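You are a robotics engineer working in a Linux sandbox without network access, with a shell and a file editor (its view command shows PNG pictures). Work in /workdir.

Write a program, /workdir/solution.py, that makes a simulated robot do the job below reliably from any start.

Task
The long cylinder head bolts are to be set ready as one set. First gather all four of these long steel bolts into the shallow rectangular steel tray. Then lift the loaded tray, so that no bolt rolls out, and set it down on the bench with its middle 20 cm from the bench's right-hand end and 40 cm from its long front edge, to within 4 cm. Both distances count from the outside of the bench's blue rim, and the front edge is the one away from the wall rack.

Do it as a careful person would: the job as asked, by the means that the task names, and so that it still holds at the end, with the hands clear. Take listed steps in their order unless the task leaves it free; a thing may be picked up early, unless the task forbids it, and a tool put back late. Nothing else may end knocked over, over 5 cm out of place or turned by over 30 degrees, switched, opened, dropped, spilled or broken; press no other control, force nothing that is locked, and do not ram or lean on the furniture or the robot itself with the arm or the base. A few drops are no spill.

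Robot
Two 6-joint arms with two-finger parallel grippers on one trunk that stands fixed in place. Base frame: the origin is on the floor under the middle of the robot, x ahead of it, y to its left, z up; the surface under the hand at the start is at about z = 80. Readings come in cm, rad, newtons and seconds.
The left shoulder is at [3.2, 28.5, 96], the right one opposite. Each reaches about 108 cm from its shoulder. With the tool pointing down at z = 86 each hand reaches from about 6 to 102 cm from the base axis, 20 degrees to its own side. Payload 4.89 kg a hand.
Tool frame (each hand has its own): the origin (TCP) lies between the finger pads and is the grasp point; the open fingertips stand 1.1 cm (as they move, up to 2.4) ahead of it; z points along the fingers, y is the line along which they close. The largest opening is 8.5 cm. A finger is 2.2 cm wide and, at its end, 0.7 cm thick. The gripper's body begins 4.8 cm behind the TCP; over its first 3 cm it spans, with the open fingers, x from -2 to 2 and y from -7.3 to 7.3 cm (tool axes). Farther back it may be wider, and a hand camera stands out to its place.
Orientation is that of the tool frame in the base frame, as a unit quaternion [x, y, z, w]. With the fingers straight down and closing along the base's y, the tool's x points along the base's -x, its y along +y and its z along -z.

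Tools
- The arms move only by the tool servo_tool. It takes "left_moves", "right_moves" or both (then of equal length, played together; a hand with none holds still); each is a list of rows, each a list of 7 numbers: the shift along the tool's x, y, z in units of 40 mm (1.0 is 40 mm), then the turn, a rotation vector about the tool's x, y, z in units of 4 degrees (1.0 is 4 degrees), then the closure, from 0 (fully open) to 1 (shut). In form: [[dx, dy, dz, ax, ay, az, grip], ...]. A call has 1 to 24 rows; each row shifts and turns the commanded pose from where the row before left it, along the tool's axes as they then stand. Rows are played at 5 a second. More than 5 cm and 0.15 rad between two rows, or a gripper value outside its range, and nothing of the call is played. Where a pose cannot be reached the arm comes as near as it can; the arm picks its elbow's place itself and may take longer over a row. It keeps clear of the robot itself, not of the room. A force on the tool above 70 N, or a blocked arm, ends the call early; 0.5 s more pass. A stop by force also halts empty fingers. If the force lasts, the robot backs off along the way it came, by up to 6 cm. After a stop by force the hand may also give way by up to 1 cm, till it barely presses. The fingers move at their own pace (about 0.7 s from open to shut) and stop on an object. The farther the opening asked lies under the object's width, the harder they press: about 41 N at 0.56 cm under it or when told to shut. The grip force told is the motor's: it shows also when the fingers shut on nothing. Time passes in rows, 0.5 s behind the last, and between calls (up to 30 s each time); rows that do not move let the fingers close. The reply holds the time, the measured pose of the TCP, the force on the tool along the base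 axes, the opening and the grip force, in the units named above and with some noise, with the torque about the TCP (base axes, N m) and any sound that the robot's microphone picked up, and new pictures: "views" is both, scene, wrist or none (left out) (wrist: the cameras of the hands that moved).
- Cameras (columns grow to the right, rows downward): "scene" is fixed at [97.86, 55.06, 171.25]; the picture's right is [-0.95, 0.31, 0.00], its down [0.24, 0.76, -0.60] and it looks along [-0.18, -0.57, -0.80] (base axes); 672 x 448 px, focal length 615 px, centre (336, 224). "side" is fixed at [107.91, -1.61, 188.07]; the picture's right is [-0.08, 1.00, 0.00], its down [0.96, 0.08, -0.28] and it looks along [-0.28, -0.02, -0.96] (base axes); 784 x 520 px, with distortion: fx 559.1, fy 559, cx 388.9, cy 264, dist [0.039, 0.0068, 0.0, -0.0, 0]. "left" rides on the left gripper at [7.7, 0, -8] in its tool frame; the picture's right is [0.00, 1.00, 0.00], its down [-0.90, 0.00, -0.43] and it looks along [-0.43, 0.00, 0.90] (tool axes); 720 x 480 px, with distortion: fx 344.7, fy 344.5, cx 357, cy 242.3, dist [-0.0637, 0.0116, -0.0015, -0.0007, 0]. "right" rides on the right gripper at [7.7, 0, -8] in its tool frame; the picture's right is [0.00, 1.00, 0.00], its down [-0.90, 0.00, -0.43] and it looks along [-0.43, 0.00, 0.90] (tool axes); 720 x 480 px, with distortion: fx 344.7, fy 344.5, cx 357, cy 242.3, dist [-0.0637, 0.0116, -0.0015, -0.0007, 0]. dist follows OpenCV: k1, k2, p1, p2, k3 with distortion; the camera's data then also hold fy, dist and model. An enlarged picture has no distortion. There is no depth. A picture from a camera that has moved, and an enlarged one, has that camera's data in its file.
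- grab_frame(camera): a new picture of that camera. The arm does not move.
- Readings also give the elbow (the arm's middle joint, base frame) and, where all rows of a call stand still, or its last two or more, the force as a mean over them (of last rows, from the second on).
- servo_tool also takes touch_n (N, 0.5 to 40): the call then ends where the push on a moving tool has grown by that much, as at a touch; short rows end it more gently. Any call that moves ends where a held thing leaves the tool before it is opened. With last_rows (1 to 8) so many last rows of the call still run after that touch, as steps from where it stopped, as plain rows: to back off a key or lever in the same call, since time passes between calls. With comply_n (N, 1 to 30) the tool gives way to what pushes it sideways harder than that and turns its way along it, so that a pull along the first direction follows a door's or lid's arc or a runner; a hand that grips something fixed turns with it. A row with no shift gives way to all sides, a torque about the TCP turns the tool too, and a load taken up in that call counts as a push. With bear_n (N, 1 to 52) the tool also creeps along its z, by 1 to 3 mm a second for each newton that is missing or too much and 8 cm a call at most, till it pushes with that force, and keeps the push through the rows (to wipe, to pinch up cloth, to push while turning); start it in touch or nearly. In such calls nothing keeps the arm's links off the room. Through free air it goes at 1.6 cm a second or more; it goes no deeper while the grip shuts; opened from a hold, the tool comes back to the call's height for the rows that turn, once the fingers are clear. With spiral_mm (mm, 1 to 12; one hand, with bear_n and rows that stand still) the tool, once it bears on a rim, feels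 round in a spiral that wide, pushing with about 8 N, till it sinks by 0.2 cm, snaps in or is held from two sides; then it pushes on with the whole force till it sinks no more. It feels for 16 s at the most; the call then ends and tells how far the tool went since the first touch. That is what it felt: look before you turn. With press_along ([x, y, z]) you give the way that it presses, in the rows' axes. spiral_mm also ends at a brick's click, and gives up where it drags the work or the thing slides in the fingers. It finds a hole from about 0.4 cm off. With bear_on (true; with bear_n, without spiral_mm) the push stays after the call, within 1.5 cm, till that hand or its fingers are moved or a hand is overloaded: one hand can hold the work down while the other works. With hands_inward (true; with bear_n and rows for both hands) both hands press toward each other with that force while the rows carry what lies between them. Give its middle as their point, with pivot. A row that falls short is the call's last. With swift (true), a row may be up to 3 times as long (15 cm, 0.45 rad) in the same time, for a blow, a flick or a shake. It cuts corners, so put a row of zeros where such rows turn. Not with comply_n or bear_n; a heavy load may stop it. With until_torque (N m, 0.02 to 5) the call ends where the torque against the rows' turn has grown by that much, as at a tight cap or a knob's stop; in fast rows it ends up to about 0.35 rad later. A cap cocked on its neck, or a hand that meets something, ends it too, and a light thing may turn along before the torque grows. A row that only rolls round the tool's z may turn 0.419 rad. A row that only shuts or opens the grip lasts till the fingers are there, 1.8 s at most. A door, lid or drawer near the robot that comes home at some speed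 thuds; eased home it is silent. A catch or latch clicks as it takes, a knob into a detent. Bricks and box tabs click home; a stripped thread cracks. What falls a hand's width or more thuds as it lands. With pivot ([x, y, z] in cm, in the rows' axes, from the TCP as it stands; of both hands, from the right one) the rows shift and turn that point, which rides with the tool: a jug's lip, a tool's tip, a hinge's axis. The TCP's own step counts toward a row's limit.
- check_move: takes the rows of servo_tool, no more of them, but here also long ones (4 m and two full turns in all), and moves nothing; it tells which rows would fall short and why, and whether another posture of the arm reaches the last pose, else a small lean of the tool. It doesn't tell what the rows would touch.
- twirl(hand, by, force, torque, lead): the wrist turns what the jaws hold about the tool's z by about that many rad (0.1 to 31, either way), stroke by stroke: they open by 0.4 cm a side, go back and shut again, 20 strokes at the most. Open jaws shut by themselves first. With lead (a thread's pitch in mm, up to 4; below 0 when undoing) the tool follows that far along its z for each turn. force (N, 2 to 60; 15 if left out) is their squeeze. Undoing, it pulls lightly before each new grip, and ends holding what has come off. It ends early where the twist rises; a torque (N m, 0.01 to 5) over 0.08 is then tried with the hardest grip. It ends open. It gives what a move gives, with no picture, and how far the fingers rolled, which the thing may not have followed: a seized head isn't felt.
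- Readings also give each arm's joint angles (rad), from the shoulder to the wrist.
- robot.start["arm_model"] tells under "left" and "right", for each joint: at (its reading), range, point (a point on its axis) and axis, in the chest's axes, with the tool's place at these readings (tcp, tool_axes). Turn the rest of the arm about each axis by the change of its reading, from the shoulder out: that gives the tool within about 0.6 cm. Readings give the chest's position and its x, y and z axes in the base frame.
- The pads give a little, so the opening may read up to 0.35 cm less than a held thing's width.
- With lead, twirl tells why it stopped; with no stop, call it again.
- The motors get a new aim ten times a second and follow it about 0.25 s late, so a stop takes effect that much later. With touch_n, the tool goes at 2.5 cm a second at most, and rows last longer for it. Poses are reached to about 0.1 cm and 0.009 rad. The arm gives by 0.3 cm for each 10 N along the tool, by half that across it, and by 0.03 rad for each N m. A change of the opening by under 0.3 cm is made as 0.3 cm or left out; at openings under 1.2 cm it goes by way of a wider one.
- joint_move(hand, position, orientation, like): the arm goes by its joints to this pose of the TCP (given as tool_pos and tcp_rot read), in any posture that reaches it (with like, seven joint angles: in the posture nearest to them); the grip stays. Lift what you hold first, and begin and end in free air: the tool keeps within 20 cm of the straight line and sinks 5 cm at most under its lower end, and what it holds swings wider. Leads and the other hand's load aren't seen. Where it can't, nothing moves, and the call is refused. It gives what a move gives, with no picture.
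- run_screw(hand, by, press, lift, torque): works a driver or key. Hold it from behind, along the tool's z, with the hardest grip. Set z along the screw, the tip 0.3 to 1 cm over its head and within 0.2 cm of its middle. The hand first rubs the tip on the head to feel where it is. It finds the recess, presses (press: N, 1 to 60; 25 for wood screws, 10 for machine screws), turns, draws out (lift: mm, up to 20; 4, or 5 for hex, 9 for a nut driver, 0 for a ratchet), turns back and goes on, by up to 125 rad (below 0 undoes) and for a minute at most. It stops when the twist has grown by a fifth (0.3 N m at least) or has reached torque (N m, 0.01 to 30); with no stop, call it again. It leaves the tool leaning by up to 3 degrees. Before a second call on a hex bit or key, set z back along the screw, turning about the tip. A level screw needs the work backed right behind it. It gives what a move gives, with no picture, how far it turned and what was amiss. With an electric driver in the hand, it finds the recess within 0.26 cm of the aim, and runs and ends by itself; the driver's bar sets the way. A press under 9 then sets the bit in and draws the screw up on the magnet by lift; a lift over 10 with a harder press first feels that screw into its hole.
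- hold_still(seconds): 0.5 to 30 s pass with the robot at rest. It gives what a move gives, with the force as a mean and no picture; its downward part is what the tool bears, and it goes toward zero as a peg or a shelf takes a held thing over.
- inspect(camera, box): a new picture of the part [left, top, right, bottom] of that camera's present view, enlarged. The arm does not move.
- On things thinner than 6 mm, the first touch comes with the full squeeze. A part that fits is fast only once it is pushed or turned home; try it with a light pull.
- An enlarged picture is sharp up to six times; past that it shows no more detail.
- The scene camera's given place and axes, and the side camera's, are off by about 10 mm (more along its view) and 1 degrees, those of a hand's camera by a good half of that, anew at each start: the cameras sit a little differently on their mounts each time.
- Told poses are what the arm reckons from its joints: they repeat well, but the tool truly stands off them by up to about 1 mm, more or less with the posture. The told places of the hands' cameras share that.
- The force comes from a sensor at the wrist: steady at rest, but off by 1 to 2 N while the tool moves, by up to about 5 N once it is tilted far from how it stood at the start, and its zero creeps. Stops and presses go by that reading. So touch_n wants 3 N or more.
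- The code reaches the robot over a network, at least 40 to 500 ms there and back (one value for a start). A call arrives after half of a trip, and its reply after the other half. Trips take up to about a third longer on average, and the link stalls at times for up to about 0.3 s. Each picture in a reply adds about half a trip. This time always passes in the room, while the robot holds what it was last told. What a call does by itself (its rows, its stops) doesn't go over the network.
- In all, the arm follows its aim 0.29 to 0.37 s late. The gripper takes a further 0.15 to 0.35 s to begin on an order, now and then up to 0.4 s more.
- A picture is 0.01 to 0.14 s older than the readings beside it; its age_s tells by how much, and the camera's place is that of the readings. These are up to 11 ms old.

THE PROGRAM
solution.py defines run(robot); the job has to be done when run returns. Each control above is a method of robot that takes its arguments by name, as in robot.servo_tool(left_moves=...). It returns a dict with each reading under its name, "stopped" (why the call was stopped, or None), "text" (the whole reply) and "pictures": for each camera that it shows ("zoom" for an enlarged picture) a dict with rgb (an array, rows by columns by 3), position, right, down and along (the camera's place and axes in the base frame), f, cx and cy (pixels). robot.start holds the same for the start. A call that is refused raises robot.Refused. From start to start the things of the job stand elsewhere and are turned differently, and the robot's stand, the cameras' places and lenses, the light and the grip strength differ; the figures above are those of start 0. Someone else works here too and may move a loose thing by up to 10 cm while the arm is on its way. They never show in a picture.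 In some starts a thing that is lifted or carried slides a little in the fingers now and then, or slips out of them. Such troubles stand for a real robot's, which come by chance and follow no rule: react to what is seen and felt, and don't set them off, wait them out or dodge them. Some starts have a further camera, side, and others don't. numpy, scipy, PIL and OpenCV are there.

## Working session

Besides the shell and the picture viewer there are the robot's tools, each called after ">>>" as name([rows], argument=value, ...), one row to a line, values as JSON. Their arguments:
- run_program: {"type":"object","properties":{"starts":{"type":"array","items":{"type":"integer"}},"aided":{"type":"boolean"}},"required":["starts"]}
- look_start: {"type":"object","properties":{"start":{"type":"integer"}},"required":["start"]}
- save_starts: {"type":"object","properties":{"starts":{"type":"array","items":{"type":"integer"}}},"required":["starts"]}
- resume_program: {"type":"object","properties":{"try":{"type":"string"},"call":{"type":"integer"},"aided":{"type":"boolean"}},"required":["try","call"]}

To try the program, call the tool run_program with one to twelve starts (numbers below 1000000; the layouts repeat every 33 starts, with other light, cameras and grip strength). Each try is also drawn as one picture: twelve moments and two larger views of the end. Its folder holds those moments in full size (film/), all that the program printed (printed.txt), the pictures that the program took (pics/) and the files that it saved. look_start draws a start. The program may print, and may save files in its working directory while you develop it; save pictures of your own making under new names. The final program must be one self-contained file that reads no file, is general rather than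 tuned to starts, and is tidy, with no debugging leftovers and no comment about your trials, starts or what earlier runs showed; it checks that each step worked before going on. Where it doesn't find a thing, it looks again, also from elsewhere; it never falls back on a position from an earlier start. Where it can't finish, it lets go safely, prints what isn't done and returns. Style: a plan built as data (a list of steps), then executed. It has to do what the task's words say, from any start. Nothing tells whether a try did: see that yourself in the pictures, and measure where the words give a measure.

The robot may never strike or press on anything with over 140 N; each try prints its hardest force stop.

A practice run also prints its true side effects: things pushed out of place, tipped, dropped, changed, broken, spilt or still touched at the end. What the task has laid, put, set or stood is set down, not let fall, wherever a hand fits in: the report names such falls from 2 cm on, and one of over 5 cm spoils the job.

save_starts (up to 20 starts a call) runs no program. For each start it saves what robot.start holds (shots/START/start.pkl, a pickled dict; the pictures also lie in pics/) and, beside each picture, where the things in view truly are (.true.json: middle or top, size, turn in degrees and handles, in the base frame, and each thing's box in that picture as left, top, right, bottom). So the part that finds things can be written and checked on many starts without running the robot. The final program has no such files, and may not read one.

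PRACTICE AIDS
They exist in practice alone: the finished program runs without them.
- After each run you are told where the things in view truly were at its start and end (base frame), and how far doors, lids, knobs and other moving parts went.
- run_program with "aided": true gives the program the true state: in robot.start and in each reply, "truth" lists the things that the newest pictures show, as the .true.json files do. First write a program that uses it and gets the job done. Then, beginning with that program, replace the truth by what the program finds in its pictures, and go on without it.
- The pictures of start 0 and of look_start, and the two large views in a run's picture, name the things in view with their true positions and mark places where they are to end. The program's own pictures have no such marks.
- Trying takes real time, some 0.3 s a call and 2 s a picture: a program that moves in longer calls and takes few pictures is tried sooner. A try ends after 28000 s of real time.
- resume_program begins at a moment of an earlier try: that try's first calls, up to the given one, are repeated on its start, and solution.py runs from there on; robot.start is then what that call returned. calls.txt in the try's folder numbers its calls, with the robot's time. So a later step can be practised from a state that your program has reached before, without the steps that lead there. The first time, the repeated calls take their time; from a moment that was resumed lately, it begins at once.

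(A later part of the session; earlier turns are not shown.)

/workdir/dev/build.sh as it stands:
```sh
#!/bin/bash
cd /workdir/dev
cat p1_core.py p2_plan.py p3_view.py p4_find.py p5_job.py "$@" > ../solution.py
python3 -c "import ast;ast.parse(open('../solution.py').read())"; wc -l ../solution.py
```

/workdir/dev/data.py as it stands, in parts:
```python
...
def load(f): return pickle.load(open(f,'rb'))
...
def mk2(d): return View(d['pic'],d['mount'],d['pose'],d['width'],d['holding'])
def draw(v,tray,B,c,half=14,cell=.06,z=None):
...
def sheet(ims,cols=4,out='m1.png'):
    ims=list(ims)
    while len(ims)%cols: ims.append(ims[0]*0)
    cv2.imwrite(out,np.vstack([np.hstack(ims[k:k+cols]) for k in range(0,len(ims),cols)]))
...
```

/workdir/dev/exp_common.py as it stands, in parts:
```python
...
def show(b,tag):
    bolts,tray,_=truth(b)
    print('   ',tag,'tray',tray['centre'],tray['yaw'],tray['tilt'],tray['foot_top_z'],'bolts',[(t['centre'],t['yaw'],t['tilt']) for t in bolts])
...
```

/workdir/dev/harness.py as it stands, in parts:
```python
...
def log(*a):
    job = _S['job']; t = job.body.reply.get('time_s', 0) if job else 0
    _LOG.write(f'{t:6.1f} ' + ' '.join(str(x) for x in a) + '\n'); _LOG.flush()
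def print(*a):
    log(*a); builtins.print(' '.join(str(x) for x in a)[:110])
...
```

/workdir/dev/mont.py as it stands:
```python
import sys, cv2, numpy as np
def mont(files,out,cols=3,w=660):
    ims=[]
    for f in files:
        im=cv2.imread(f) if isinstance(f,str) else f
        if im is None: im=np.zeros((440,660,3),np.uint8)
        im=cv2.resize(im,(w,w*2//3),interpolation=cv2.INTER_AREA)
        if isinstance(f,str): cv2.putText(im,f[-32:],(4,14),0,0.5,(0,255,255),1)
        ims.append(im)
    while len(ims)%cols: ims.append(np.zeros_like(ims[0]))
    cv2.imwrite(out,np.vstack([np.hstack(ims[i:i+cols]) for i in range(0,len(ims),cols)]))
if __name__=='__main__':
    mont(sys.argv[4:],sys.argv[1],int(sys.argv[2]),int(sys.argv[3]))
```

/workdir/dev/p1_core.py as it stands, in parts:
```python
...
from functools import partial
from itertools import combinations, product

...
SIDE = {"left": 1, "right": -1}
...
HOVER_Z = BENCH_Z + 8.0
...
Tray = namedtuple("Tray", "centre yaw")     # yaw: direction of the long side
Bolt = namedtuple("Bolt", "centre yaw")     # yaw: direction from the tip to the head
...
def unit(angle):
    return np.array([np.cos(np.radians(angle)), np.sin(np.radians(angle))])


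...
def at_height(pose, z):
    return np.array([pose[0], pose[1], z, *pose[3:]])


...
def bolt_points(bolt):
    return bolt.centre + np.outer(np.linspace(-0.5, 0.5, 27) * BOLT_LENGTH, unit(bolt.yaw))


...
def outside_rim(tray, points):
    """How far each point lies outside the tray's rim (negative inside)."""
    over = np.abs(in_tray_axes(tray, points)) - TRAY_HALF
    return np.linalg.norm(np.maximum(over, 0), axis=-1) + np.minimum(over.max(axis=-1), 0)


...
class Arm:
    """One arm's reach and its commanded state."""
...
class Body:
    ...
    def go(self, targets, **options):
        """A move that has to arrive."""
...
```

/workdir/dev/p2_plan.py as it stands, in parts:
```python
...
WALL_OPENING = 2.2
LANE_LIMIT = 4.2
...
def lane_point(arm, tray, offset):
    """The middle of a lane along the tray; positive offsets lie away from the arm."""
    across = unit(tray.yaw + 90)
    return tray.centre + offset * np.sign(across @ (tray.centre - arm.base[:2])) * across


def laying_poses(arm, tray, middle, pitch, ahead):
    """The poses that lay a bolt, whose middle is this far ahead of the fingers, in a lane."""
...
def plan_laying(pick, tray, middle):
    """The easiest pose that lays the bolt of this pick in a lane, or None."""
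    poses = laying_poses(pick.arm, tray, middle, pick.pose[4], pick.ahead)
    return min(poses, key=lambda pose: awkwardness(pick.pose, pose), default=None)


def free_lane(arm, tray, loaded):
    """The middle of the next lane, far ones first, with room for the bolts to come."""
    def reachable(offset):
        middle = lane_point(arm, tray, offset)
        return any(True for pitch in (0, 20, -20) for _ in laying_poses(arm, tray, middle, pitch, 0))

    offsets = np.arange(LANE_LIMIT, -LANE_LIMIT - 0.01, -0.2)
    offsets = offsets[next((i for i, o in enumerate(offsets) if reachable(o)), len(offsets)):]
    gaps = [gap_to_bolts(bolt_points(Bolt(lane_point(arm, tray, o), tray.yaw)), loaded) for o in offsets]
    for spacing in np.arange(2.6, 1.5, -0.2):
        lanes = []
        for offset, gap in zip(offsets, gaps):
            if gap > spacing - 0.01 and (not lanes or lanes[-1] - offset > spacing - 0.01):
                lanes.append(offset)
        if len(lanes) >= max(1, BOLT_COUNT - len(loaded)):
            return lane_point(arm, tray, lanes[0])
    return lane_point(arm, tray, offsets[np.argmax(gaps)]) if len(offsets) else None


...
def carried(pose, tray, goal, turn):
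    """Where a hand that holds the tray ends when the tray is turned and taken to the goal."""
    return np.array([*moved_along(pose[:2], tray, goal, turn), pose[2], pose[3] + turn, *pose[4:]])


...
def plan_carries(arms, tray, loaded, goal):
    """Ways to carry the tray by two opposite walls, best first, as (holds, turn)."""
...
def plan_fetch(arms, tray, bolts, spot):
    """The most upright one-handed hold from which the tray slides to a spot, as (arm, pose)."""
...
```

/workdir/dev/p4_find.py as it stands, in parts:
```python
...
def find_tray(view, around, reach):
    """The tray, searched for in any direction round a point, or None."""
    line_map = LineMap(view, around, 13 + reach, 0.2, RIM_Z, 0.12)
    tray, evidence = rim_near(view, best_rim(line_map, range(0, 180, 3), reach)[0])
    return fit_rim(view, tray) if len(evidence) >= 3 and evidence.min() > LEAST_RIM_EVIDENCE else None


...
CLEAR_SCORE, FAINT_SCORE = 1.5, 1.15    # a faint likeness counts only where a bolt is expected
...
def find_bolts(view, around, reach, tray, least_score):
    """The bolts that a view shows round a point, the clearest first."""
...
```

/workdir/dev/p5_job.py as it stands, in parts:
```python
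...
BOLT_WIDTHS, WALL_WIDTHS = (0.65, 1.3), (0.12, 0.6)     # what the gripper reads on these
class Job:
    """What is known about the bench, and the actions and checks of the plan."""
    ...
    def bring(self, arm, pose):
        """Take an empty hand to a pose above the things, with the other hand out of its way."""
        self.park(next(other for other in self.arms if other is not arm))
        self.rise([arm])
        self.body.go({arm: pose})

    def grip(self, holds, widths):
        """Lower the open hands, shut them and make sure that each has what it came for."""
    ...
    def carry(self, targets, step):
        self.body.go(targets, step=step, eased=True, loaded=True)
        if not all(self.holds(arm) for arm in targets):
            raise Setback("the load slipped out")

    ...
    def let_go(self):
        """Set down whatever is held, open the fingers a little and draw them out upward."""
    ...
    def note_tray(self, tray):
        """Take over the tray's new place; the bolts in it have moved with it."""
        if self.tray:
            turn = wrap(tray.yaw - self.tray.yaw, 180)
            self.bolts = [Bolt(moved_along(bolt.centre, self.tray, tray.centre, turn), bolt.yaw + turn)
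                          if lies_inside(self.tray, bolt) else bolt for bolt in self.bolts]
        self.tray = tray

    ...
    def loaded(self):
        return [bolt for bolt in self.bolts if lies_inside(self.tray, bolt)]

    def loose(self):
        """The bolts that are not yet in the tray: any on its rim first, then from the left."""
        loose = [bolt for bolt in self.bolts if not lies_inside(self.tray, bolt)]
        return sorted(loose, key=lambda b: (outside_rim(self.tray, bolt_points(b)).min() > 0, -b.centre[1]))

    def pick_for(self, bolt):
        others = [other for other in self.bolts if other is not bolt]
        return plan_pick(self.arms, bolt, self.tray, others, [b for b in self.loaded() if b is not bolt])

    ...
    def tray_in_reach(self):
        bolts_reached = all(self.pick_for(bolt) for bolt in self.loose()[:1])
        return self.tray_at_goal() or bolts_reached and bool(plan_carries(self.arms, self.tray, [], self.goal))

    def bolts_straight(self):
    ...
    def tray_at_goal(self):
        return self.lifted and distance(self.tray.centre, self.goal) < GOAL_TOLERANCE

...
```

```bash
cd /workdir; cut -c1-200 runs/009_start8/log.txt | sed -n '17,70p' | grep -v take_up; echo; cut -c1-200 runs/009_start5/log.txt | tail -22
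```

```text
  27.7   look 12 survey left [ 74.66   4.22 111.56   0.09  -1.11  -7.58]
  27.7    -> tray [97.14  2.65] 94.0 (78.5,-11.1,0) (78.5,-1.0,0) (78.5,-21.0,-2) (78.4,8.9,0) stowed 0 cpu 6.6
  27.7 load_bolt 0
  42.7   move [('left', array([ 0.  , -0.  ,  0.01]), 4.63)] 
  53.6   look 14 confirm_tray left [100.16  -0.01  84.84  94.     0.   -35.  ]
  57.6   move [('left', array([ 0.01, -0.01,  0.01]), 0.91)] 
  63.1   look 15 inspect_tray left [ 91.59   9.86 101.25  94.06 -20.87 -13.31]
  63.1    -> tray [97.25  2.61] 94.0 (102.7,3.0,92i) (78.5,-11.1,0) (78.5,-1.0,0) (78.5,-21.0,-2) stowed 1 cpu 3.1
  63.1 load_bolt 0
  75.7   move [('left', array([ 0.01,  0.  , -0.01]), 4.61)] 
  86.5   look 17 confirm_tray left [ 98.57  -0.11  84.75  94.     0.   -30.  ]
  90.3   move [('left', array([ 0.01,  0.03, -0.02]), 0.91)] 
  95.6   look 18 inspect_tray left [ 91.7    9.81 101.24  94.11 -20.91 -13.43]
  95.6    -> tray [97.28  2.6 ] 94.0 (102.8,3.0,92i) (100.3,1.6,-85i) (78.5,-11.1,0) (78.5,-21.0,-2) stowed 2 cpu 2.8
  95.6 load_bolt 0
 107.8   move [('left', array([-0.01,  0.02, -0.02]), 4.63)] 
 117.5   look 20 confirm_tray left [ 97.03   6.19  84.71 -86.    10.    20.  ]
 121.2   move [('left', array([-0.01, -0.01, -0.01]), 0.91)] 
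 126.4   look 21 inspect_tray left [ 88.62   1.69 101.39 -86.02  -2.44  22.2 ]
 126.4    -> tray [97.19  2.65] 94.0 (100.3,1.7,-85i) (97.6,2.8,-88i) (102.7,3.0,92i) (78.5,-21.0,-2) stowed 3 cpu 3.1
 126.4 load_bolt 0
 138.5   move [('left', array([-0.01,  0.02, -0.03]), 4.61)] 
 147.9   look 23 confirm_tray left [ 94.55   6.07  84.57 -86.    25.     5.  ]
 151.7   move [('left', array([ 0.01,  0.  , -0.01]), 0.91)] 
 157.3   look 24 inspect_tray left [ 88.51   1.75 101.37 -85.93  -2.5   22.23]
 157.3    -> tray [97.18  2.66] 94.0 (94.8,2.7,-88i) (97.5,2.9,-88i) (102.7,3.0,92i) (100.2,1.3,-85i) stowed 4 cpu 3.0
 157.3 carry_tray 0
 167.5   look 25 confirm_tray left [  96.49   12.39   86.6  -176.03  -39.93   -0.01]
 170.6   move [('left', array([-0.  ,  0.  , -0.01]), 2.23), ('right', array([ 0.01, -0.02,  0.01]), 2.21)] 
 181.1   move [('left', array([0., 0., 0.]), 0.31), ('right', array([0., 0., 0.]), 0.29)] 
 194.7   look 26 inspect_tray right [ 91.04 -23.75 102.86   0.03   5.57   4.42]
 194.7    -> tray [ 94.16 -22.01] 94.0 (94.5,-21.6,-88i) (91.8,-21.7,-88i) (99.7,-21.6,92i) (96.9,-21.9,95i) stowed 4 cpu 2.9
 194.7 Done: the loaded tray stands 0.2 cm from its place.

 146.6   look 23 confirm_tray left [ 82.13   7.91  84.02 -79.     0.     0.  ]
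 150.8   move [('left', array([0.01, 0.02, 0.02]), 0.91)] 
 156.2   look 24 inspect_tray left [ 82.41   2.83 102.54 -78.94  -5.34  12.21]
 156.2    -> tray [86.96  5.21] 101.0 (85.6,5.0,-80i) (82.9,4.5,-80i) (88.4,5.5,-80i) (91.1,6.3,-80i) stowed 4 cpu 3.0
 156.2 carry_tray 0
 166.9   look 25 confirm_tray left [  85.09   14.76   86.31 -169.03  -15.04   -0.05]
 170.3   move [('left', array([ 0.01, -0.02,  0.01]), 2.16), ('right', array([0.01, 0.01, 0.03]), 2.16)] 
 175.1   move [('left', array([0.07, 0.01, 0.03]), 0.0), ('right', array([ 0.03, -0.06, -0.27]), 0.53)] stopped in row 7 (left hand): the held thing left the tool; the commanded pose is now the 
 175.1    -> tray [86.96  5.21] 101.0 (85.6,5.0,-80i) (82.9,4.5,-80i) (88.4,5.5,-80i) (91.1,6.3,-80i) stowed 4 cpu 0.2
 175.1 Setback in 'carry the tray to its place': stopped in row 7 (left hand): the held thing left the tool; the commanded pose is now the measured one
 177.6   move [('right', array([0., 0., 0.]), 0.29)] 
 181.8 survey 0
 193.4   look 26 survey left [ 74.66   4.22 111.58  -0.01  -1.07  -7.72]
 202.6   look 27 inspect_tray left [ 82.1    4.35 102.57 -59.97   2.15  11.65]
 202.6    -> tray [86.92  5.27] 101.0 (85.7,5.1,-80i) (83.0,4.6,-80i) (88.4,5.7,-80i) (91.2,6.3,-78i) stowed 4 cpu 8.3
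 202.6 carry_tray 1
 213.6   look 28 confirm_tray left [  85.07   14.83   86.28 -169.01  -15.      0.05]
 216.9   move [('left', array([ 0.02, -0.01, -0.  ]), 2.23), ('right', array([-0.01, -0.  ,  0.04]), 2.21)] 
 228.0   move [('left', array([0., 0., 0.]), 0.31), ('right', array([0., 0., 0.]), 0.31)] 
 241.6   look 29 inspect_tray right [ 84.98 -23.33 103.07   0.04  -4.28   2.51]
 241.6    -> tray [ 83.98 -22.7 ] 101.8 (88.1,-21.3,-80i) (82.6,-22.7,-80i) (79.9,-23.2,-80i) (85.3,-22.2,-78i) stowed 4 cpu 2.4
 241.6 Done: the loaded tray stands 0.4 cm from its place.
```

```bash
cd /workdir/dev; python3 - <<'E'
s=open('p2_plan.py').read()
def rep(a,b):
    global s
    assert s.count(a)==1,a
    s=s.replace(a,b)
rep('''def free_lane(arm, tray, loaded):
    """The middle of the next lane, far ones first, with room for the bolts to come."""
    def reachable(offset):
        middle = lane_point(arm, tray, offset)
        return any(True for pitch in (0, 20, -20) for _ in laying_poses(arm, tray, middle, pitch, 0))

    offsets = np.arange(LANE_LIMIT, -LANE_LIMIT - 0.01, -0.2)
    offsets = offsets[next((i for i, o in enumerate(offsets) if reachable(o)), len(offsets)):]
''','''def reaches_lane(arm, tray, offset):
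    middle = lane_point(arm, tray, offset)
    return any(True for pitch in (0, 20, -20) for _ in laying_poses(arm, tray, middle, pitch, 0))


def free_lane(arm, tray, loaded):
    """The middle of the next lane, far ones first, with room for the bolts to come."""
    offsets = list(dropwhile(lambda offset: not reaches_lane(arm, tray, offset),
                             np.arange(LANE_LIMIT, -LANE_LIMIT - 0.01, -0.2)))
''')
rep("if len(offsets) else None","if offsets else None")
open('p2_plan.py','w').write(s)
s=open('p1_core.py').read()
rep("import combinations, product","import combinations, dropwhile, product")
open('p1_core.py','w').write(s)
s=open('p5_job.py').read()
rep('''        bolts_reached = all(self.pick_for(bolt) for bolt in self.loose()[:1])
        return self.tray_at_goal() or bolts_reached and bool(plan_carries(self.arms, self.tray, [], self.goal))
''','''        if self.tray_at_goal():
            return True
        if self.loose() and not (self.pick_for(self.loose()[0])
                                 and any(reaches_lane(arm, self.tray, 1.5) for arm in self.arms)):
            return False
        return bool(plan_carries(self.arms, self.tray, [], self.goal))
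''')
open('p5_job.py','w').write(s)
E
cat > t22.py <<'E'
from data import *
start=load('/workdir/shots/0/start.pkl'); arms=[Arm(start,n) for n in SIDE]
for t,B,g in load('layouts.pkl'):
    t=Tray(*t); print([max([o for o in np.arange(-4,8,.5) if reaches_lane(a,t,o)],default=None).item() for a in arms[:1]],end=' ')
for t in (Tray(np.array([103.4,-1]),67),Tray(np.array([100.6,-5.1]),80)): print([[reaches_lane(a,t,o) for o in (1.5,2.5)] for a in arms])
E
python3 t22.py
cat > inject.py <<'E'

# ---- wrong beliefs, as if things had been moved (development only)
_I = dict(rng=None, n={})
def _count(key):
    _I['n'][key] = _I['n'].get(key, 0) + 1; return _I['n'][key]
def _shift(lo=3, hi=9): return _I['rng'].uniform(lo, hi) * unit(_I['rng'].uniform(0, 360))
def _shift_tray(job):
    for _ in range(50):
        t = Tray(job.tray.centre + _shift(), job.tray.yaw)
        if t.centre[0] < 98 and t.centre[1] < 16 and plan_carries(job.arms, t, [], job.goal) and all(outside_rim(t, bolt_points(b)).min() > .8 for b in job.loose()): break
    else: return
    log('INJECT tray belief', job.tray.centre, '->', t.centre); job.note_tray(t)
_survey = Job.survey
def _survey2(self, attempt):
    _survey(self, attempt)
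    if _count('survey') == 1:
        _I['rng'] = rng = np.random.default_rng(int(self.robot.start['pictures']['scene']['rgb'].sum()))
        for _ in range(200):
            spot = self.tray.centre + rng.uniform(6, 10) * unit(rng.uniform(-80, 100)); t = Tray(spot, self.tray.yaw)
            f = plan_fetch(self.arms[:1], self.tray, self.bolts, spot)
            if f and abs(f[1][4]) <= 35 and all(outside_rim(t, bolt_points(b)).min() > .8 for b in self.bolts): break
        arm, hold = f; log('INJECT real drag', self.tray.centre, '->', spot)
        arm.opening = WALL_OPENING; self.bring(arm, at_height(hold, HOVER_Z)); self.grip({arm: hold}, WALL_WIDTHS)
        self.carry({arm: carried(hold, self.tray, spot, 0)}, step=1); self.let_go()
Job.survey = _survey2
_take = Job.take_up
def _take2(self, bolt):
    n = _count('take')
    if n == 3:
        b = Bolt(bolt.centre + _shift(2, 6), bolt.yaw); log('INJECT bolt belief', bolt.centre, b.centre)
        self.bolts = [b if o is bolt else o for o in self.bolts]; bolt = b
    return _take(self, bolt)
Job.take_up = _take2
_grip = Job.grip
def _grip2(self, holds, widths):
    if widths is BOLT_WIDTHS and _count('grip') == 3:
        d = _shift(1.5, 5); log('INJECT grip offset', d)
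        holds = {a: h + [*d, 0, 0, 0, 0] for a, h in holds.items()}
        self.body.go({a: at_height(h, HOVER_Z) for a, h in holds.items()})
    return _grip(self, holds, widths)
Job.grip = _grip2
_lay = Job.lay_down
def _lay2(self, pick):
    if len(self.loaded()) == 2 and _count('lay') == 1:
        old = self.tray; _shift_tray(self)
        lane = free_lane(pick.arm, self.tray, self.loaded())
        if lane is None or plan_laying(pick, self.tray, lane) is None: self.note_tray(old)
        else: self.doubted_tray = self.tray
    return _lay(self, pick)
Job.lay_down = _lay2
_carry = Job.carry_tray
def _carry2(self, attempt):
    n = _count('carry')
    if n <= 2: _shift_tray(self)
    if n == 2: self.doubted_tray = self.tray
    return _carry(self, attempt)
Job.carry_tray = _carry2
E
./build.sh harness.py inject.py
```

```text
[7.5] [7.5] [7.5] [7.5] [7.5] [7.5] [7.5] [7.5] [7.0] [7.5] [7.5] [7.5] [7.5] [7.0] [7.5] [7.5] [7.5] [7.5] [7.5] [7.5] [7.5] [7.5] [7.5] [[False, False], [False, False]]
[[False, False], [True, True]]
1236 ../solution.py
```

>>> run_program(starts=[2,9,10,12,13,19,20,21])

```text
start 2: the program ran to its end; ended at 589 s after 226 calls; force stops 0; side effects: none; picture: runs/010_start2/film.png
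truly, at the start (base frame, cm): cylinder head bolt middle [73.5, 19.0, 80.7], turned -90.0 degrees; cam cap tray top [92.0, 14.6, 80.3], turned 79.0 degrees; cylinder head bolt middle [73.5, 9.0, 80.7], turned -90.0 degrees; cylinder head bolt middle [73.5, -1.0, 80.7], turned -90.0 degrees; cylinder head bolt middle [73.5, -11.0, 80.7], turned -90.0 degrees; cam cap tray middle [92.0, 14.6, 81.1], turned 79.0 degrees; far end of the workbench top [85.0, 4.0, 80.0], turned -90.0 degrees
truly, at the end (base frame, cm): cylinder head bolt middle [93.1, -11.6, 81.1], turned 6.0 degrees; cam cap tray top [88.8, -11.9, 80.3], turned 96.0 degrees; cylinder head bolt middle [91.0, -14.9, 82.0], turned 3.0 degrees; cylinder head bolt middle [83.9, -11.6, 81.1], turned 6.0 degrees; cylinder head bolt middle [88.3, -12.0, 81.2], turned 4.0 degrees; cam cap tray middle [88.8, -11.9, 81.1], turned 96.0 degrees; far end of the workbench top [85.0, 4.0, 80.0], turned -90.0 degrees; socket middle [110.0, -21.0, 81.4], turned -90.0 degrees
Setback in 'lay bolt 1 in the tray': the tray has been moved
Setback in 'lay bolt 2 in the tray': a bolt is not where it was
Setback in 'lay bolt 4 in the tray': stopped in row 10 (left hand): the held thing left the tool; the commande
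Setback in 'lay bolt 4 in the tray': stopped in row 8 (left hand): the held thing left the tool; the commanded
Setback in 'lay bolt 4 in the tray': stopped in row 6 (left hand): the held thing left the tool; the commanded
Setback in 'carry the tray to its place': the tray has been moved
Setback in 'carry the tray to its place': a finger met something on its way down
Setback in 'bring the tray within reach': a thing lies out of reach
Setback in 'bring the tray within reach': a thing lies out of reach
Done: the loaded tray stands 0.2 cm from its place.

start 9: the program ran to its end; ended at 470 s after 180 calls; force stops 0; side effects: none; picture: runs/010_start9/film.png
truly, at the start (base frame, cm): cylinder head bolt middle [78.5, 9.0, 80.7], turned -90.0 degrees; cam cap tray top [97.8, 5.4, 80.3], turned -87.0 degrees; cylinder head bolt middle [78.5, -1.0, 80.7], turned -90.0 degrees; cylinder head bolt middle [78.5, -11.0, 80.7], turned -90.0 degrees; cylinder head bolt middle [78.5, -21.0, 80.7], turned -90.0 degrees; cam cap tray middle [97.8, 5.4, 81.1], turned -87.0 degrees; far end of the workbench top [90.0, -6.0, 80.0], turned -90.0 degrees
truly, at the end (base frame, cm): cylinder head bolt middle [90.0, -22.6, 81.2], turned -175.0 degrees; cam cap tray top [93.8, -22.1, 80.3], turned -86.0 degrees; cylinder head bolt middle [99.4, -21.9, 81.1], turned 92.0 degrees; cylinder head bolt middle [96.7, -21.9, 81.1], turned -175.0 degrees; cylinder head bolt middle [93.8, -21.8, 81.1], turned -175.0 degrees; cam cap tray middle [93.8, -22.1, 81.1], turned -86.0 degrees; far end of the workbench top [90.0, -6.0, 80.0], turned -90.0 degrees; socket middle [115.0, -31.0, 81.4], turned -90.0 degrees
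Setback in 'lay bolt 3 in the tray': a bolt is not where it was
Setback in 'bring the tray within reach': a thing lies out of reach
Setback in 'carry the tray to its place': the tray has been moved
Setback in 'carry the tray to its place': a finger met something on its way down
Done: the loaded tray stands 0.2 cm from its place.

start 10: the program ran to its end; ended at 406 s after 154 calls; force stops 0; side effects: none; picture: runs/010_start10/film.png
truly, at the start (base frame, cm): cylinder head bolt middle [68.5, 19.0, 80.7], turned -90.0 degrees; cam cap tray top [84.6, 14.1, 80.3], turned -93.0 degrees; cylinder head bolt middle [68.5, 9.0, 80.7], turned -90.0 degrees; cylinder head bolt middle [68.5, -1.0, 80.7], turned -90.0 degrees; cylinder head bolt middle [68.5, -11.0, 80.7], turned -90.0 degrees; cam cap tray middle [84.6, 14.1, 81.1], turned -93.0 degrees; far end of the workbench top [80.0, 4.0, 80.0], turned -90.0 degrees
truly, at the end (base frame, cm): cylinder head bolt middle [87.9, -12.6, 81.1], turned -5.0 degrees; cam cap tray top [83.7, -12.0, 80.3], turned -94.0 degrees; cylinder head bolt middle [85.2, -10.9, 81.1], turned -5.0 degrees; cylinder head bolt middle [82.4, -12.2, 81.1], turned -4.0 degrees; cylinder head bolt middle [79.4, -12.0, 81.1], turned -4.0 degrees; cam cap tray middle [83.7, -12.0, 81.1], turned -94.0 degrees; far end of the workbench top [80.0, 4.0, 80.0], turned -90.0 degrees; socket middle [105.0, -21.0, 81.4], turned -90.0 degrees
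Setback in 'lay bolt 1 in the tray': the tray has been moved
Setback in 'lay bolt 2 in the tray': a bolt is not where it was
Setback in 'lay bolt 3 in the tray': the bolt met something above the tray's floor
Setback in 'carry the tray to its place': the tray has been moved
Setback in 'carry the tray to its place': a finger met something on its way down
Done: the loaded tray stands 0.3 cm from its place.

start 12: the program ran to its end; ended at 381 s after 163 calls; force stops 0; side effects: none; picture: runs/010_start12/film.png
truly, at the start (base frame, cm): cylinder head bolt middle [73.5, 14.0, 80.7], turned -90.0 degrees; cam cap tray top [91.9, 10.5, 80.3], turned 107.0 degrees; cylinder head bolt middle [73.5, 4.0, 80.7], turned -90.0 degrees; cylinder head bolt middle [73.5, -6.0, 80.7], turned -90.0 degrees; cylinder head bolt middle [73.5, -16.0, 80.7], turned -90.0 degrees; cam cap tray middle [91.9, 10.5, 81.1], turned 107.0 degrees; far end of the workbench top [85.0, -1.0, 80.0], turned -90.0 degrees
truly, at the end (base frame, cm): cylinder head bolt middle [93.1, -15.3, 81.1], turned -163.0 degrees; cam cap tray top [89.2, -16.9, 80.3], turned 108.0 degrees; cylinder head bolt middle [90.8, -16.3, 81.1], turned -163.0 degrees; cylinder head bolt middle [88.2, -17.1, 81.1], turned -162.0 degrees; cylinder head bolt middle [85.6, -17.9, 81.1], turned -163.0 degrees; cam cap tray middle [89.2, -16.9, 81.1], turned 108.0 degrees; far end of the workbench top [85.0, -1.0, 80.0], turned -90.0 degrees; socket middle [110.0, -26.0, 81.4], turned -90.0 degrees
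Setback in 'lay bolt 1 in the tray': the tray has been moved
Setback in 'lay bolt 2 in the tray': a bolt is not where it was
Setback in 'lay bolt 2 in the tray': a finger met something on its way down
Setback in 'carry the tray to its place': the tray has been moved
Setback in 'carry the tray to its place': a finger met something on its way down
Done: the loaded tray stands 0.2 cm from its place.

start 13: the program ran to its end; ended at 717 s after 259 calls; force stops 0; side effects: none; picture: runs/010_start13/film.png
truly, at the start (base frame, cm): cylinder head bolt middle [78.5, 9.0, 80.7], turned -90.0 degrees; cam cap tray top [96.6, 3.1, 80.3], turned 84.0 degrees; cylinder head bolt middle [78.5, -1.0, 80.7], turned -90.0 degrees; cylinder head bolt middle [78.5, -11.0, 80.7], turned -90.0 degrees; cylinder head bolt middle [78.5, -21.0, 80.7], turned -90.0 degrees; cam cap tray middle [96.6, 3.1, 81.1], turned 84.0 degrees; far end of the workbench top [90.0, -6.0, 80.0], turned -90.0 degrees
truly, at the end (base frame, cm): cylinder head bolt middle [93.0, 9.2, 81.2], turned -36.0 degrees; cam cap tray top [94.1, 10.8, 80.3], turned 82.0 degrees; cylinder head bolt middle [92.7, 12.6, 81.2], turned -29.0 degrees; cylinder head bolt middle [85.5, 9.3, 80.7], turned 169.0 degrees; cylinder head bolt middle [78.5, -21.0, 80.7], turned -90.0 degrees; cam cap tray middle [94.1, 10.8, 81.1], turned 82.0 degrees; far end of the workbench top [90.0, -6.0, 80.0], turned -90.0 degrees
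Setback in 'lay bolt 1 in the tray': the tray has been moved
Setback in 'lay bolt 2 in the tray': a bolt is not where it was
Setback in 'lay bolt 3 in the tray': the fingers missed
Setback in 'lay bolt 3 in the tray': the fingers missed
Setback in 'lay bolt 3 in the tray': the fingers missed
Setback in 'lay bolt 3 in the tray': the fingers missed
Setback in 'lay bolt 3 in the tray': the fingers missed
Setback in 'lay bolt 3 in the tray': the fingers missed
Setback in 'lay bolt 3 in the tray': the fingers missed
Setback in 'lay bolt 3 in the tray': the fingers missed
Setback in 'lay bolt 3 in the tray': the fingers missed
Setback in 'lay bolt 3 in the tray': the fingers missed
Setback in 'lay bolt 3 in the tray': the fingers missed
Setback in 'lay bolt 3 in the tray': the fingers missed
Setback in 'lay bolt 3 in the tray': the fingers missed
Setback in 'lay bolt 3 in the tray': the fingers missed
Not done: lay bolt 3 in the tray; lay bolt 4 in the tray; carry the tray to its place; clear the hands

start 19: the program ran to its end; ended at 388 s after 152 calls; force stops 0; side effects: none; picture: runs/010_start19/film.png
truly, at the start (base frame, cm): cylinder head bolt middle [78.5, 9.0, 80.7], turned -90.0 degrees; cam cap tray top [96.0, 4.0, 80.3], turned -90.0 degrees; cylinder head bolt middle [78.5, -1.0, 80.7], turned -90.0 degrees; cylinder head bolt middle [78.5, -11.0, 80.7], turned -90.0 degrees; cylinder head bolt middle [78.5, -21.0, 80.7], turned -90.0 degrees; cam cap tray middle [96.0, 4.0, 81.1], turned -90.0 degrees; far end of the workbench top [90.0, -6.0, 80.0], turned -90.0 degrees
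truly, at the end (base frame, cm): cylinder head bolt middle [99.4, -22.0, 81.1], turned 88.0 degrees; cam cap tray top [93.8, -22.0, 80.3], turned -90.0 degrees; cylinder head bolt middle [97.6, -22.1, 81.2], turned 4.0 degrees; cylinder head bolt middle [88.9, -19.2, 81.2], turned 179.0 degrees; cylinder head bolt middle [96.0, -21.6, 81.2], turned 179.0 degrees; cam cap tray middle [93.8, -22.0, 81.1], turned -90.0 degrees; far end of the workbench top [90.0, -6.0, 80.0], turned -90.0 degrees; socket middle [115.0, -31.0, 81.4], turned -90.0 degrees
Setback in 'find the tray and the bolts': a finger met something on its way down
Setback in 'lay bolt 3 in the tray': a bolt is not where it was
Setback in 'lay bolt 3 in the tray': a finger met something on its way down
Setback in 'carry the tray to its place': the tray has been moved
Setback in 'carry the tray to its place': a finger met something on its way down
Done: the loaded tray stands 0.1 cm from its place.

start 20: the program ran to its end; ended at 961 s after 351 calls; force stops 0; side effects: none; picture: runs/010_start20/film.png
truly, at the start (base frame, cm): cylinder head bolt middle [73.5, 9.0, 80.7], turned -90.0 degrees; cam cap tray top [91.0, 4.0, 80.3], turned -90.0 degrees; cylinder head bolt middle [73.5, -1.0, 80.7], turned -90.0 degrees; cylinder head bolt middle [73.5, -11.0, 80.7], turned -90.0 degrees; cylinder head bolt middle [73.5, -21.0, 80.7], turned -90.0 degrees; cam cap tray middle [91.0, 4.0, 81.1], turned -90.0 degrees; far end of the workbench top [85.0, -6.0, 80.0], turned -90.0 degrees
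truly, at the end (base frame, cm): cylinder head bolt middle [95.4, -21.7, 81.1], turned 93.0 degrees; cam cap tray top [88.9, -21.8, 80.3], turned -89.0 degrees; cylinder head bolt middle [93.8, -19.6, 81.1], turned -178.0 degrees; cylinder head bolt middle [92.5, -19.1, 81.1], turned 178.0 degrees; cylinder head bolt middle [89.8, -21.5, 81.1], turned 176.0 degrees; cam cap tray middle [88.9, -21.8, 81.1], turned -89.0 degrees; far end of the workbench top [85.0, -6.0, 80.0], turned -90.0 degrees; socket middle [110.0, -31.0, 81.4], turned -90.0 degrees
Setback in 'lay bolt 1 in the tray': the tray has been moved
Setback in 'lay bolt 2 in the tray': a bolt is not where it was
Setback in 'carry the tray to its place': a finger met something on its way down
Setback in 'lay bolt 4 in the tray': a bolt is not where it was
Setback in 'lay bolt 4 in the tray': a bolt is not where it was
Setback in 'lay bolt 4 in the tray': a bolt is not where it was
Done: the loaded tray stands 0.2 cm from its place.

start 21: the program ran to its end; ended at 424 s after 164 calls; force stops 0; side effects: none; picture: runs/010_start21/film.png
truly, at the start (base frame, cm): cylinder head bolt middle [68.5, 14.0, 80.7], turned -90.0 degrees; cam cap tray top [86.0, 9.0, 80.3], turned -90.0 degrees; cylinder head bolt middle [68.5, 4.0, 80.7], turned -90.0 degrees; cylinder head bolt middle [68.5, -6.0, 80.7], turned -90.0 degrees; cylinder head bolt middle [68.5, -16.0, 80.7], turned -90.0 degrees; cam cap tray middle [86.0, 9.0, 81.1], turned -90.0 degrees; far end of the workbench top [80.0, -1.0, 80.0], turned -90.0 degrees; used oil filter middle [98.2, 56.0, 110.0], turned -115.0 degrees
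truly, at the end (base frame, cm): cylinder head bolt middle [88.0, -15.7, 81.1], turned -165.0 degrees; cam cap tray top [83.9, -16.8, 80.3], turned -75.0 degrees; cylinder head bolt middle [85.7, -17.4, 81.1], turned -165.0 degrees; cylinder head bolt middle [82.7, -17.1, 81.1], turned -165.0 degrees; cylinder head bolt middle [79.7, -17.8, 81.1], turned -165.0 degrees; cam cap tray middle [83.9, -16.8, 81.1], turned -75.0 degrees; far end of the workbench top [80.0, -1.0, 80.0], turned -90.0 degrees; socket middle [105.0, -26.0, 81.4], turned -90.0 degrees
Setback in 'lay bolt 1 in the tray': the tray has been moved
Setback in 'lay bolt 2 in the tray': a bolt is not where it was
Setback in 'lay bolt 3 in the tray': stopped in row 7 (left hand): the held thing left the tool; the commanded
Setback in 'lay bolt 4 in the tray': stopped in row 9 (left hand): the held thing left the tool; the commanded
Setback in 'carry the tray to its place': the tray has been moved
Setback in 'carry the tray to its place': a finger met something on its way down
Done: the loaded tray stands 0.1 cm from its place.
```

```bash
cd /workdir; f(){ cut -c1-175 runs/010_start$1/log.txt | grep -v 'calibrate\|measure'; }; f 13 | grep -n '' | sed -n '20,75p'
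```

```text
20: 100.3   move [('left', array([0.  , 0.01, 0.01]), 4.64)] 
21: 109.8   look 17 confirm_tray left [101.31   7.42  84.65  84.     0.   -25.  ]
22: 114.0   move [('left', array([-0.01,  0.  , -0.01]), 0.92)] 
23: 119.5   look 18 inspect_tray left [ 92.59  18.16 101.55  84.06 -17.29 -14.69]
24: 119.5    -> tray [97.63 11.45] 84.0 (101.7,10.5,88i) (78.5,-11.0,0) (78.7,-21.0,-2) (78.5,-0.9,0) stowed 1 cpu 3.4
25: 119.5 load_bolt 0
26: 119.5 INJECT bolt belief [78.5  -0.88] [81.92 -4.14]
27: 126.7   look 19 take_up left [82.3  -4.13 88.   -0.03 -0.1  -0.  ]
28: 126.7    -> tray [97.63 11.45] 84.0 (101.7,10.5,88i) (78.5,-11.0,0) (78.7,-21.0,-2) (81.9,-4.1,0) stowed 1 cpu 0.7
29: 126.7 Setback in 'lay bolt 2 in the tray': a bolt is not where it was
30: 126.7 survey 0
31: 129.8   look 20 survey left [ 74.65   4.26 111.59   0.02  -1.07  -7.62]
32: 139.5   look 21 inspect_tray left [ 90.56  10.41 102.01 -60.02   4.74  16.58]
33: 139.5    -> tray [97.62 11.45] 84.0 (101.8,10.6,85i) (78.5,-11.0,0) (78.6,-21.0,-2) (78.6,-0.9,0) stowed 1 cpu 8.6
34: 139.5 load_bolt 1
35: 145.7   look 22 take_up left [79.01 -0.89 88.01 -0.   -0.03  0.03]
36: 148.6 INJECT grip offset [-2.46 -1.  ]
37: 153.6   move [('left', array([ 0.02,  0.  , -0.01]), 4.64)] 
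38: 163.6   look 23 confirm_tray left [ 98.64   7.72  84.54  84.     0.   -20.  ]
39: 167.7   move [('left', array([ 0.  ,  0.  , -0.01]), 0.92)] 
40: 173.3   look 24 inspect_tray left [ 92.67  18.17 101.54  84.06 -17.27 -14.62]
41: 173.3    -> tray [97.71 11.42] 84.0 (99.3,13.5,85i) (101.8,10.6,88i) (78.5,-11.0,0) (78.6,-21.0,-2) stowed 2 cpu 3.3
42: 173.3 load_bolt 0
43: 179.8   look 25 take_up left [ 78.88 -11.    88.01   0.07   9.93  -0.01]
44: 185.9   move [('left', array([-0.01,  0.01,  0.02]), 4.64)] 
45: 190.2 INJECT tray belief [97.71 11.42] -> [90.16  8.59]
46: 200.3   move [('left', array([-0.08,  0.03,  1.22]), 0.92)] stopped in row 3 (left hand): the force on the tool changed by as much as was asked; the c
47: 205.9   look 26 inspect_tray left [ 84.14   5.9  102.16 -95.89  -9.88  14.52]
48: 205.9    -> tray [98.1  11.48] 85.0 (89.1,9.2,-92) (99.8,13.7,88i) (102.4,11.9,85i) (78.6,-21.0,-2) stowed 3 cpu 3.0
49: 205.9 load_bolt 1
50: 216.2   look 27 take_up left [89.05  7.86 87.99 87.49 -9.99  0.01]
51: 222.5   move [('left', array([0.02, 0.01, 0.02]), 4.64)] 
52: 228.9    -> tray [98.1  11.48] 85.0 (89.0,9.5,-92) (99.8,13.7,88i) (102.4,11.9,85i) (78.6,-21.0,-2) stowed 3 cpu 0.8
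53: 228.9 Setback in 'lay bolt 3 in the tray': the fingers missed
54: 232.9 survey 0
55: 236.9   look 28 survey left [ 74.67   4.23 111.59   0.02  -1.11  -7.65]
56: 245.7   look 29 inspect_tray left [ 90.01  10.8  101.99 -59.94   4.69  16.59]
57: 245.7    -> tray [97.05 11.82] 88.0 (88.7,9.2,-95) (98.3,13.8,88i) (100.9,10.9,88i) (78.6,-21.0,-2) stowed 3 cpu 8.1
58: 245.7 load_bolt 2
59: 255.1   look 30 take_up left [88.52  7.78 88.01 84.97  0.05  0.  ]
60: 261.3   move [('left', array([0.  , 0.  , 0.03]), 4.6)] 
61: 267.7    -> tray [97.05 11.82] 88.0 (88.6,8.4,-92) (98.3,13.8,88i) (100.9,10.9,88i) (78.6,-21.0,-2) stowed 3 cpu 0.7
62: 267.7 Setback in 'lay bolt 3 in the tray': the fingers missed
63: 271.7 survey 0
64: 275.7   look 31 survey left [ 74.7    4.23 111.57  -0.01  -1.11  -7.62]
65: 282.1   look 32 inspect_tray left [ 89.88  10.72 101.98 -59.93   4.72  16.49]
66: 282.1    -> tray [96.91 11.74] 87.8 (88.6,9.0,-95) (98.0,13.7,88i) (100.5,10.8,85i) (78.6,-21.0,-2) stowed 3 cpu 6.9
67: 282.1 load_bolt 3
68: 290.9   look 33 take_up left [88.34  5.58 88.   85.06 -9.9   0.  ]
69: 296.8   move [('left', array([0.  , 0.01, 0.03]), 4.6)] 
70: 303.2    -> tray [96.91 11.74] 87.8 (88.5,8.5,-92) (98.0,13.7,88i) (100.5,10.8,85i) (78.6,-21.0,-2) stowed 3 cpu 0.6
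71: 303.2 Setback in 'lay bolt 3 in the tray': the fingers missed
72: 307.2 survey 0
73: 311.2   look 34 survey left [ 74.71   4.24 111.59   0.02  -1.07  -7.68]
74: 318.6   look 35 inspect_tray left [ 89.69  10.69 101.98 -59.95   4.7   16.54]
75: 318.6    -> tray [96.65 11.67] 87.8 (88.4,9.0,-95) (97.6,13.5,85i) (99.9,10.6,82i) (78.6,-21.0,-2) stowed 3 cpu 6.9
```

```bash
cd /workdir/dev; cat > show.py <<'E'
from data import *
# usage: show.py run cx cy n1 n2 ...
run=sys.argv[1]; c=np.array(sys.argv[2:4],float); ims=[]
for n in map(int,sys.argv[4:]):
    d=load(glob.glob(f'/workdir/runs/{run}/v{n:03d}*')[0]); v=mk2(d); tray=Tray(*d['tray']) if d['tray'] else None
    t=find_tray(v,c,14); tray=t or tray
    B=find_bolts(v,c,13,tray,FAINT_SCORE if d['tag']=='take_up' else CLEAR_SCORE)
    im=draw(v,t,B,c); cv2.putText(im,f"{n} {d['tag']}",(4,14),0,.5,(0,255,255)); ims.append(im)
sheet(ims)
E
python3 show.py 010_start13 93 10 26 27 29 30 33 45 60 69;  tail -12 ../runs/010_start13/log.txt | cut -c1-170
```

```text
 681.1   look 65 inspect_tray left [ 89.07   9.36 102.47 -60.01   1.17  13.08]
 681.1    -> tray [94.3  10.95] 82.8 (93.2,12.7,65i) (93.7,9.3,62i) (85.8,9.4,-100) (78.6,-21.0,-2) stowed 3 cpu 7.2
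 681.1 load_bolt 14
 689.5   look 66 take_up left [85.35  7.03 87.98 79.96  0.05  0.  ]
 695.4   move [('left', array([0.02, 0.01, 0.03]), 4.6)] 
 701.8    -> tray [94.3  10.95] 82.8 (93.2,12.7,65i) (93.7,9.3,62i) (85.6,8.5,-100) (78.6,-21.0,-2) stowed 3 cpu 0.5
 701.8 Setback in 'lay bolt 3 in the tray': the fingers missed
 705.7 survey 0
 709.5   look 67 survey left [ 74.68   4.23 111.57   0.12  -1.08  -7.65]
 717.0   look 68 inspect_tray left [ 88.89   9.32 102.51 -59.96   1.21  12.95]
 717.0    -> tray [94.01 10.89] 81.2 (92.8,12.6,62i) (93.1,9.1,60i) (85.5,9.5,-100) (78.6,-21.0,-2) stowed 3 cpu 7.8
 717.0 Not done: lay bolt 3 in the tray; lay bolt 4 in the tray; carry the tray to its place; clear the handsTraceback (most recent call last):
  File "/workdir/dev/show.py", line 5, in <module>
    d=load(glob.glob(f'/workdir/runs/{run}/v{n:03d}*')[0]); v=mk2(d); tray=Tray(*d['tray']) if d['tray'] else None
           ~~~~~~~~~~~~~~~~~~~~~~~~~~~~~~~~~~~~~~~~~~~^^^
IndexError: list index out of range
```

View /workdir/dev/m1.png

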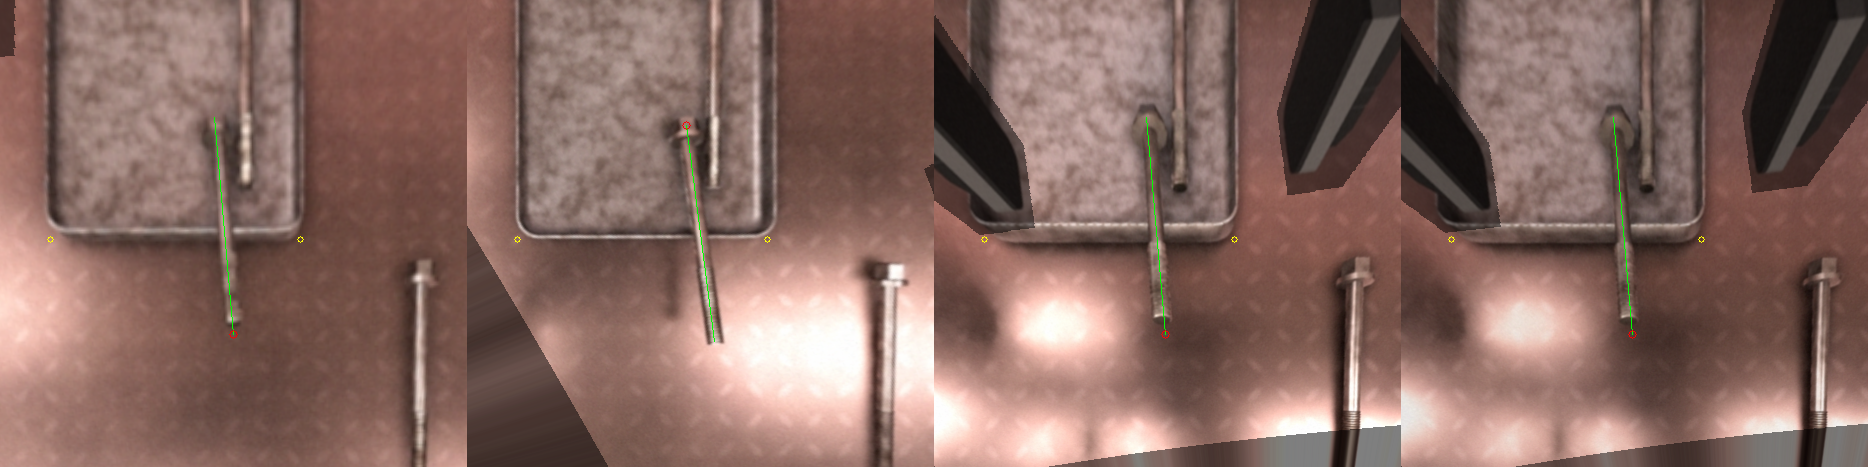

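```bash
cd /workdir/dev; python3 show.py 010_start13 93 10 26 27 29 30 33 45 66 68
```

```text
(no output)
```

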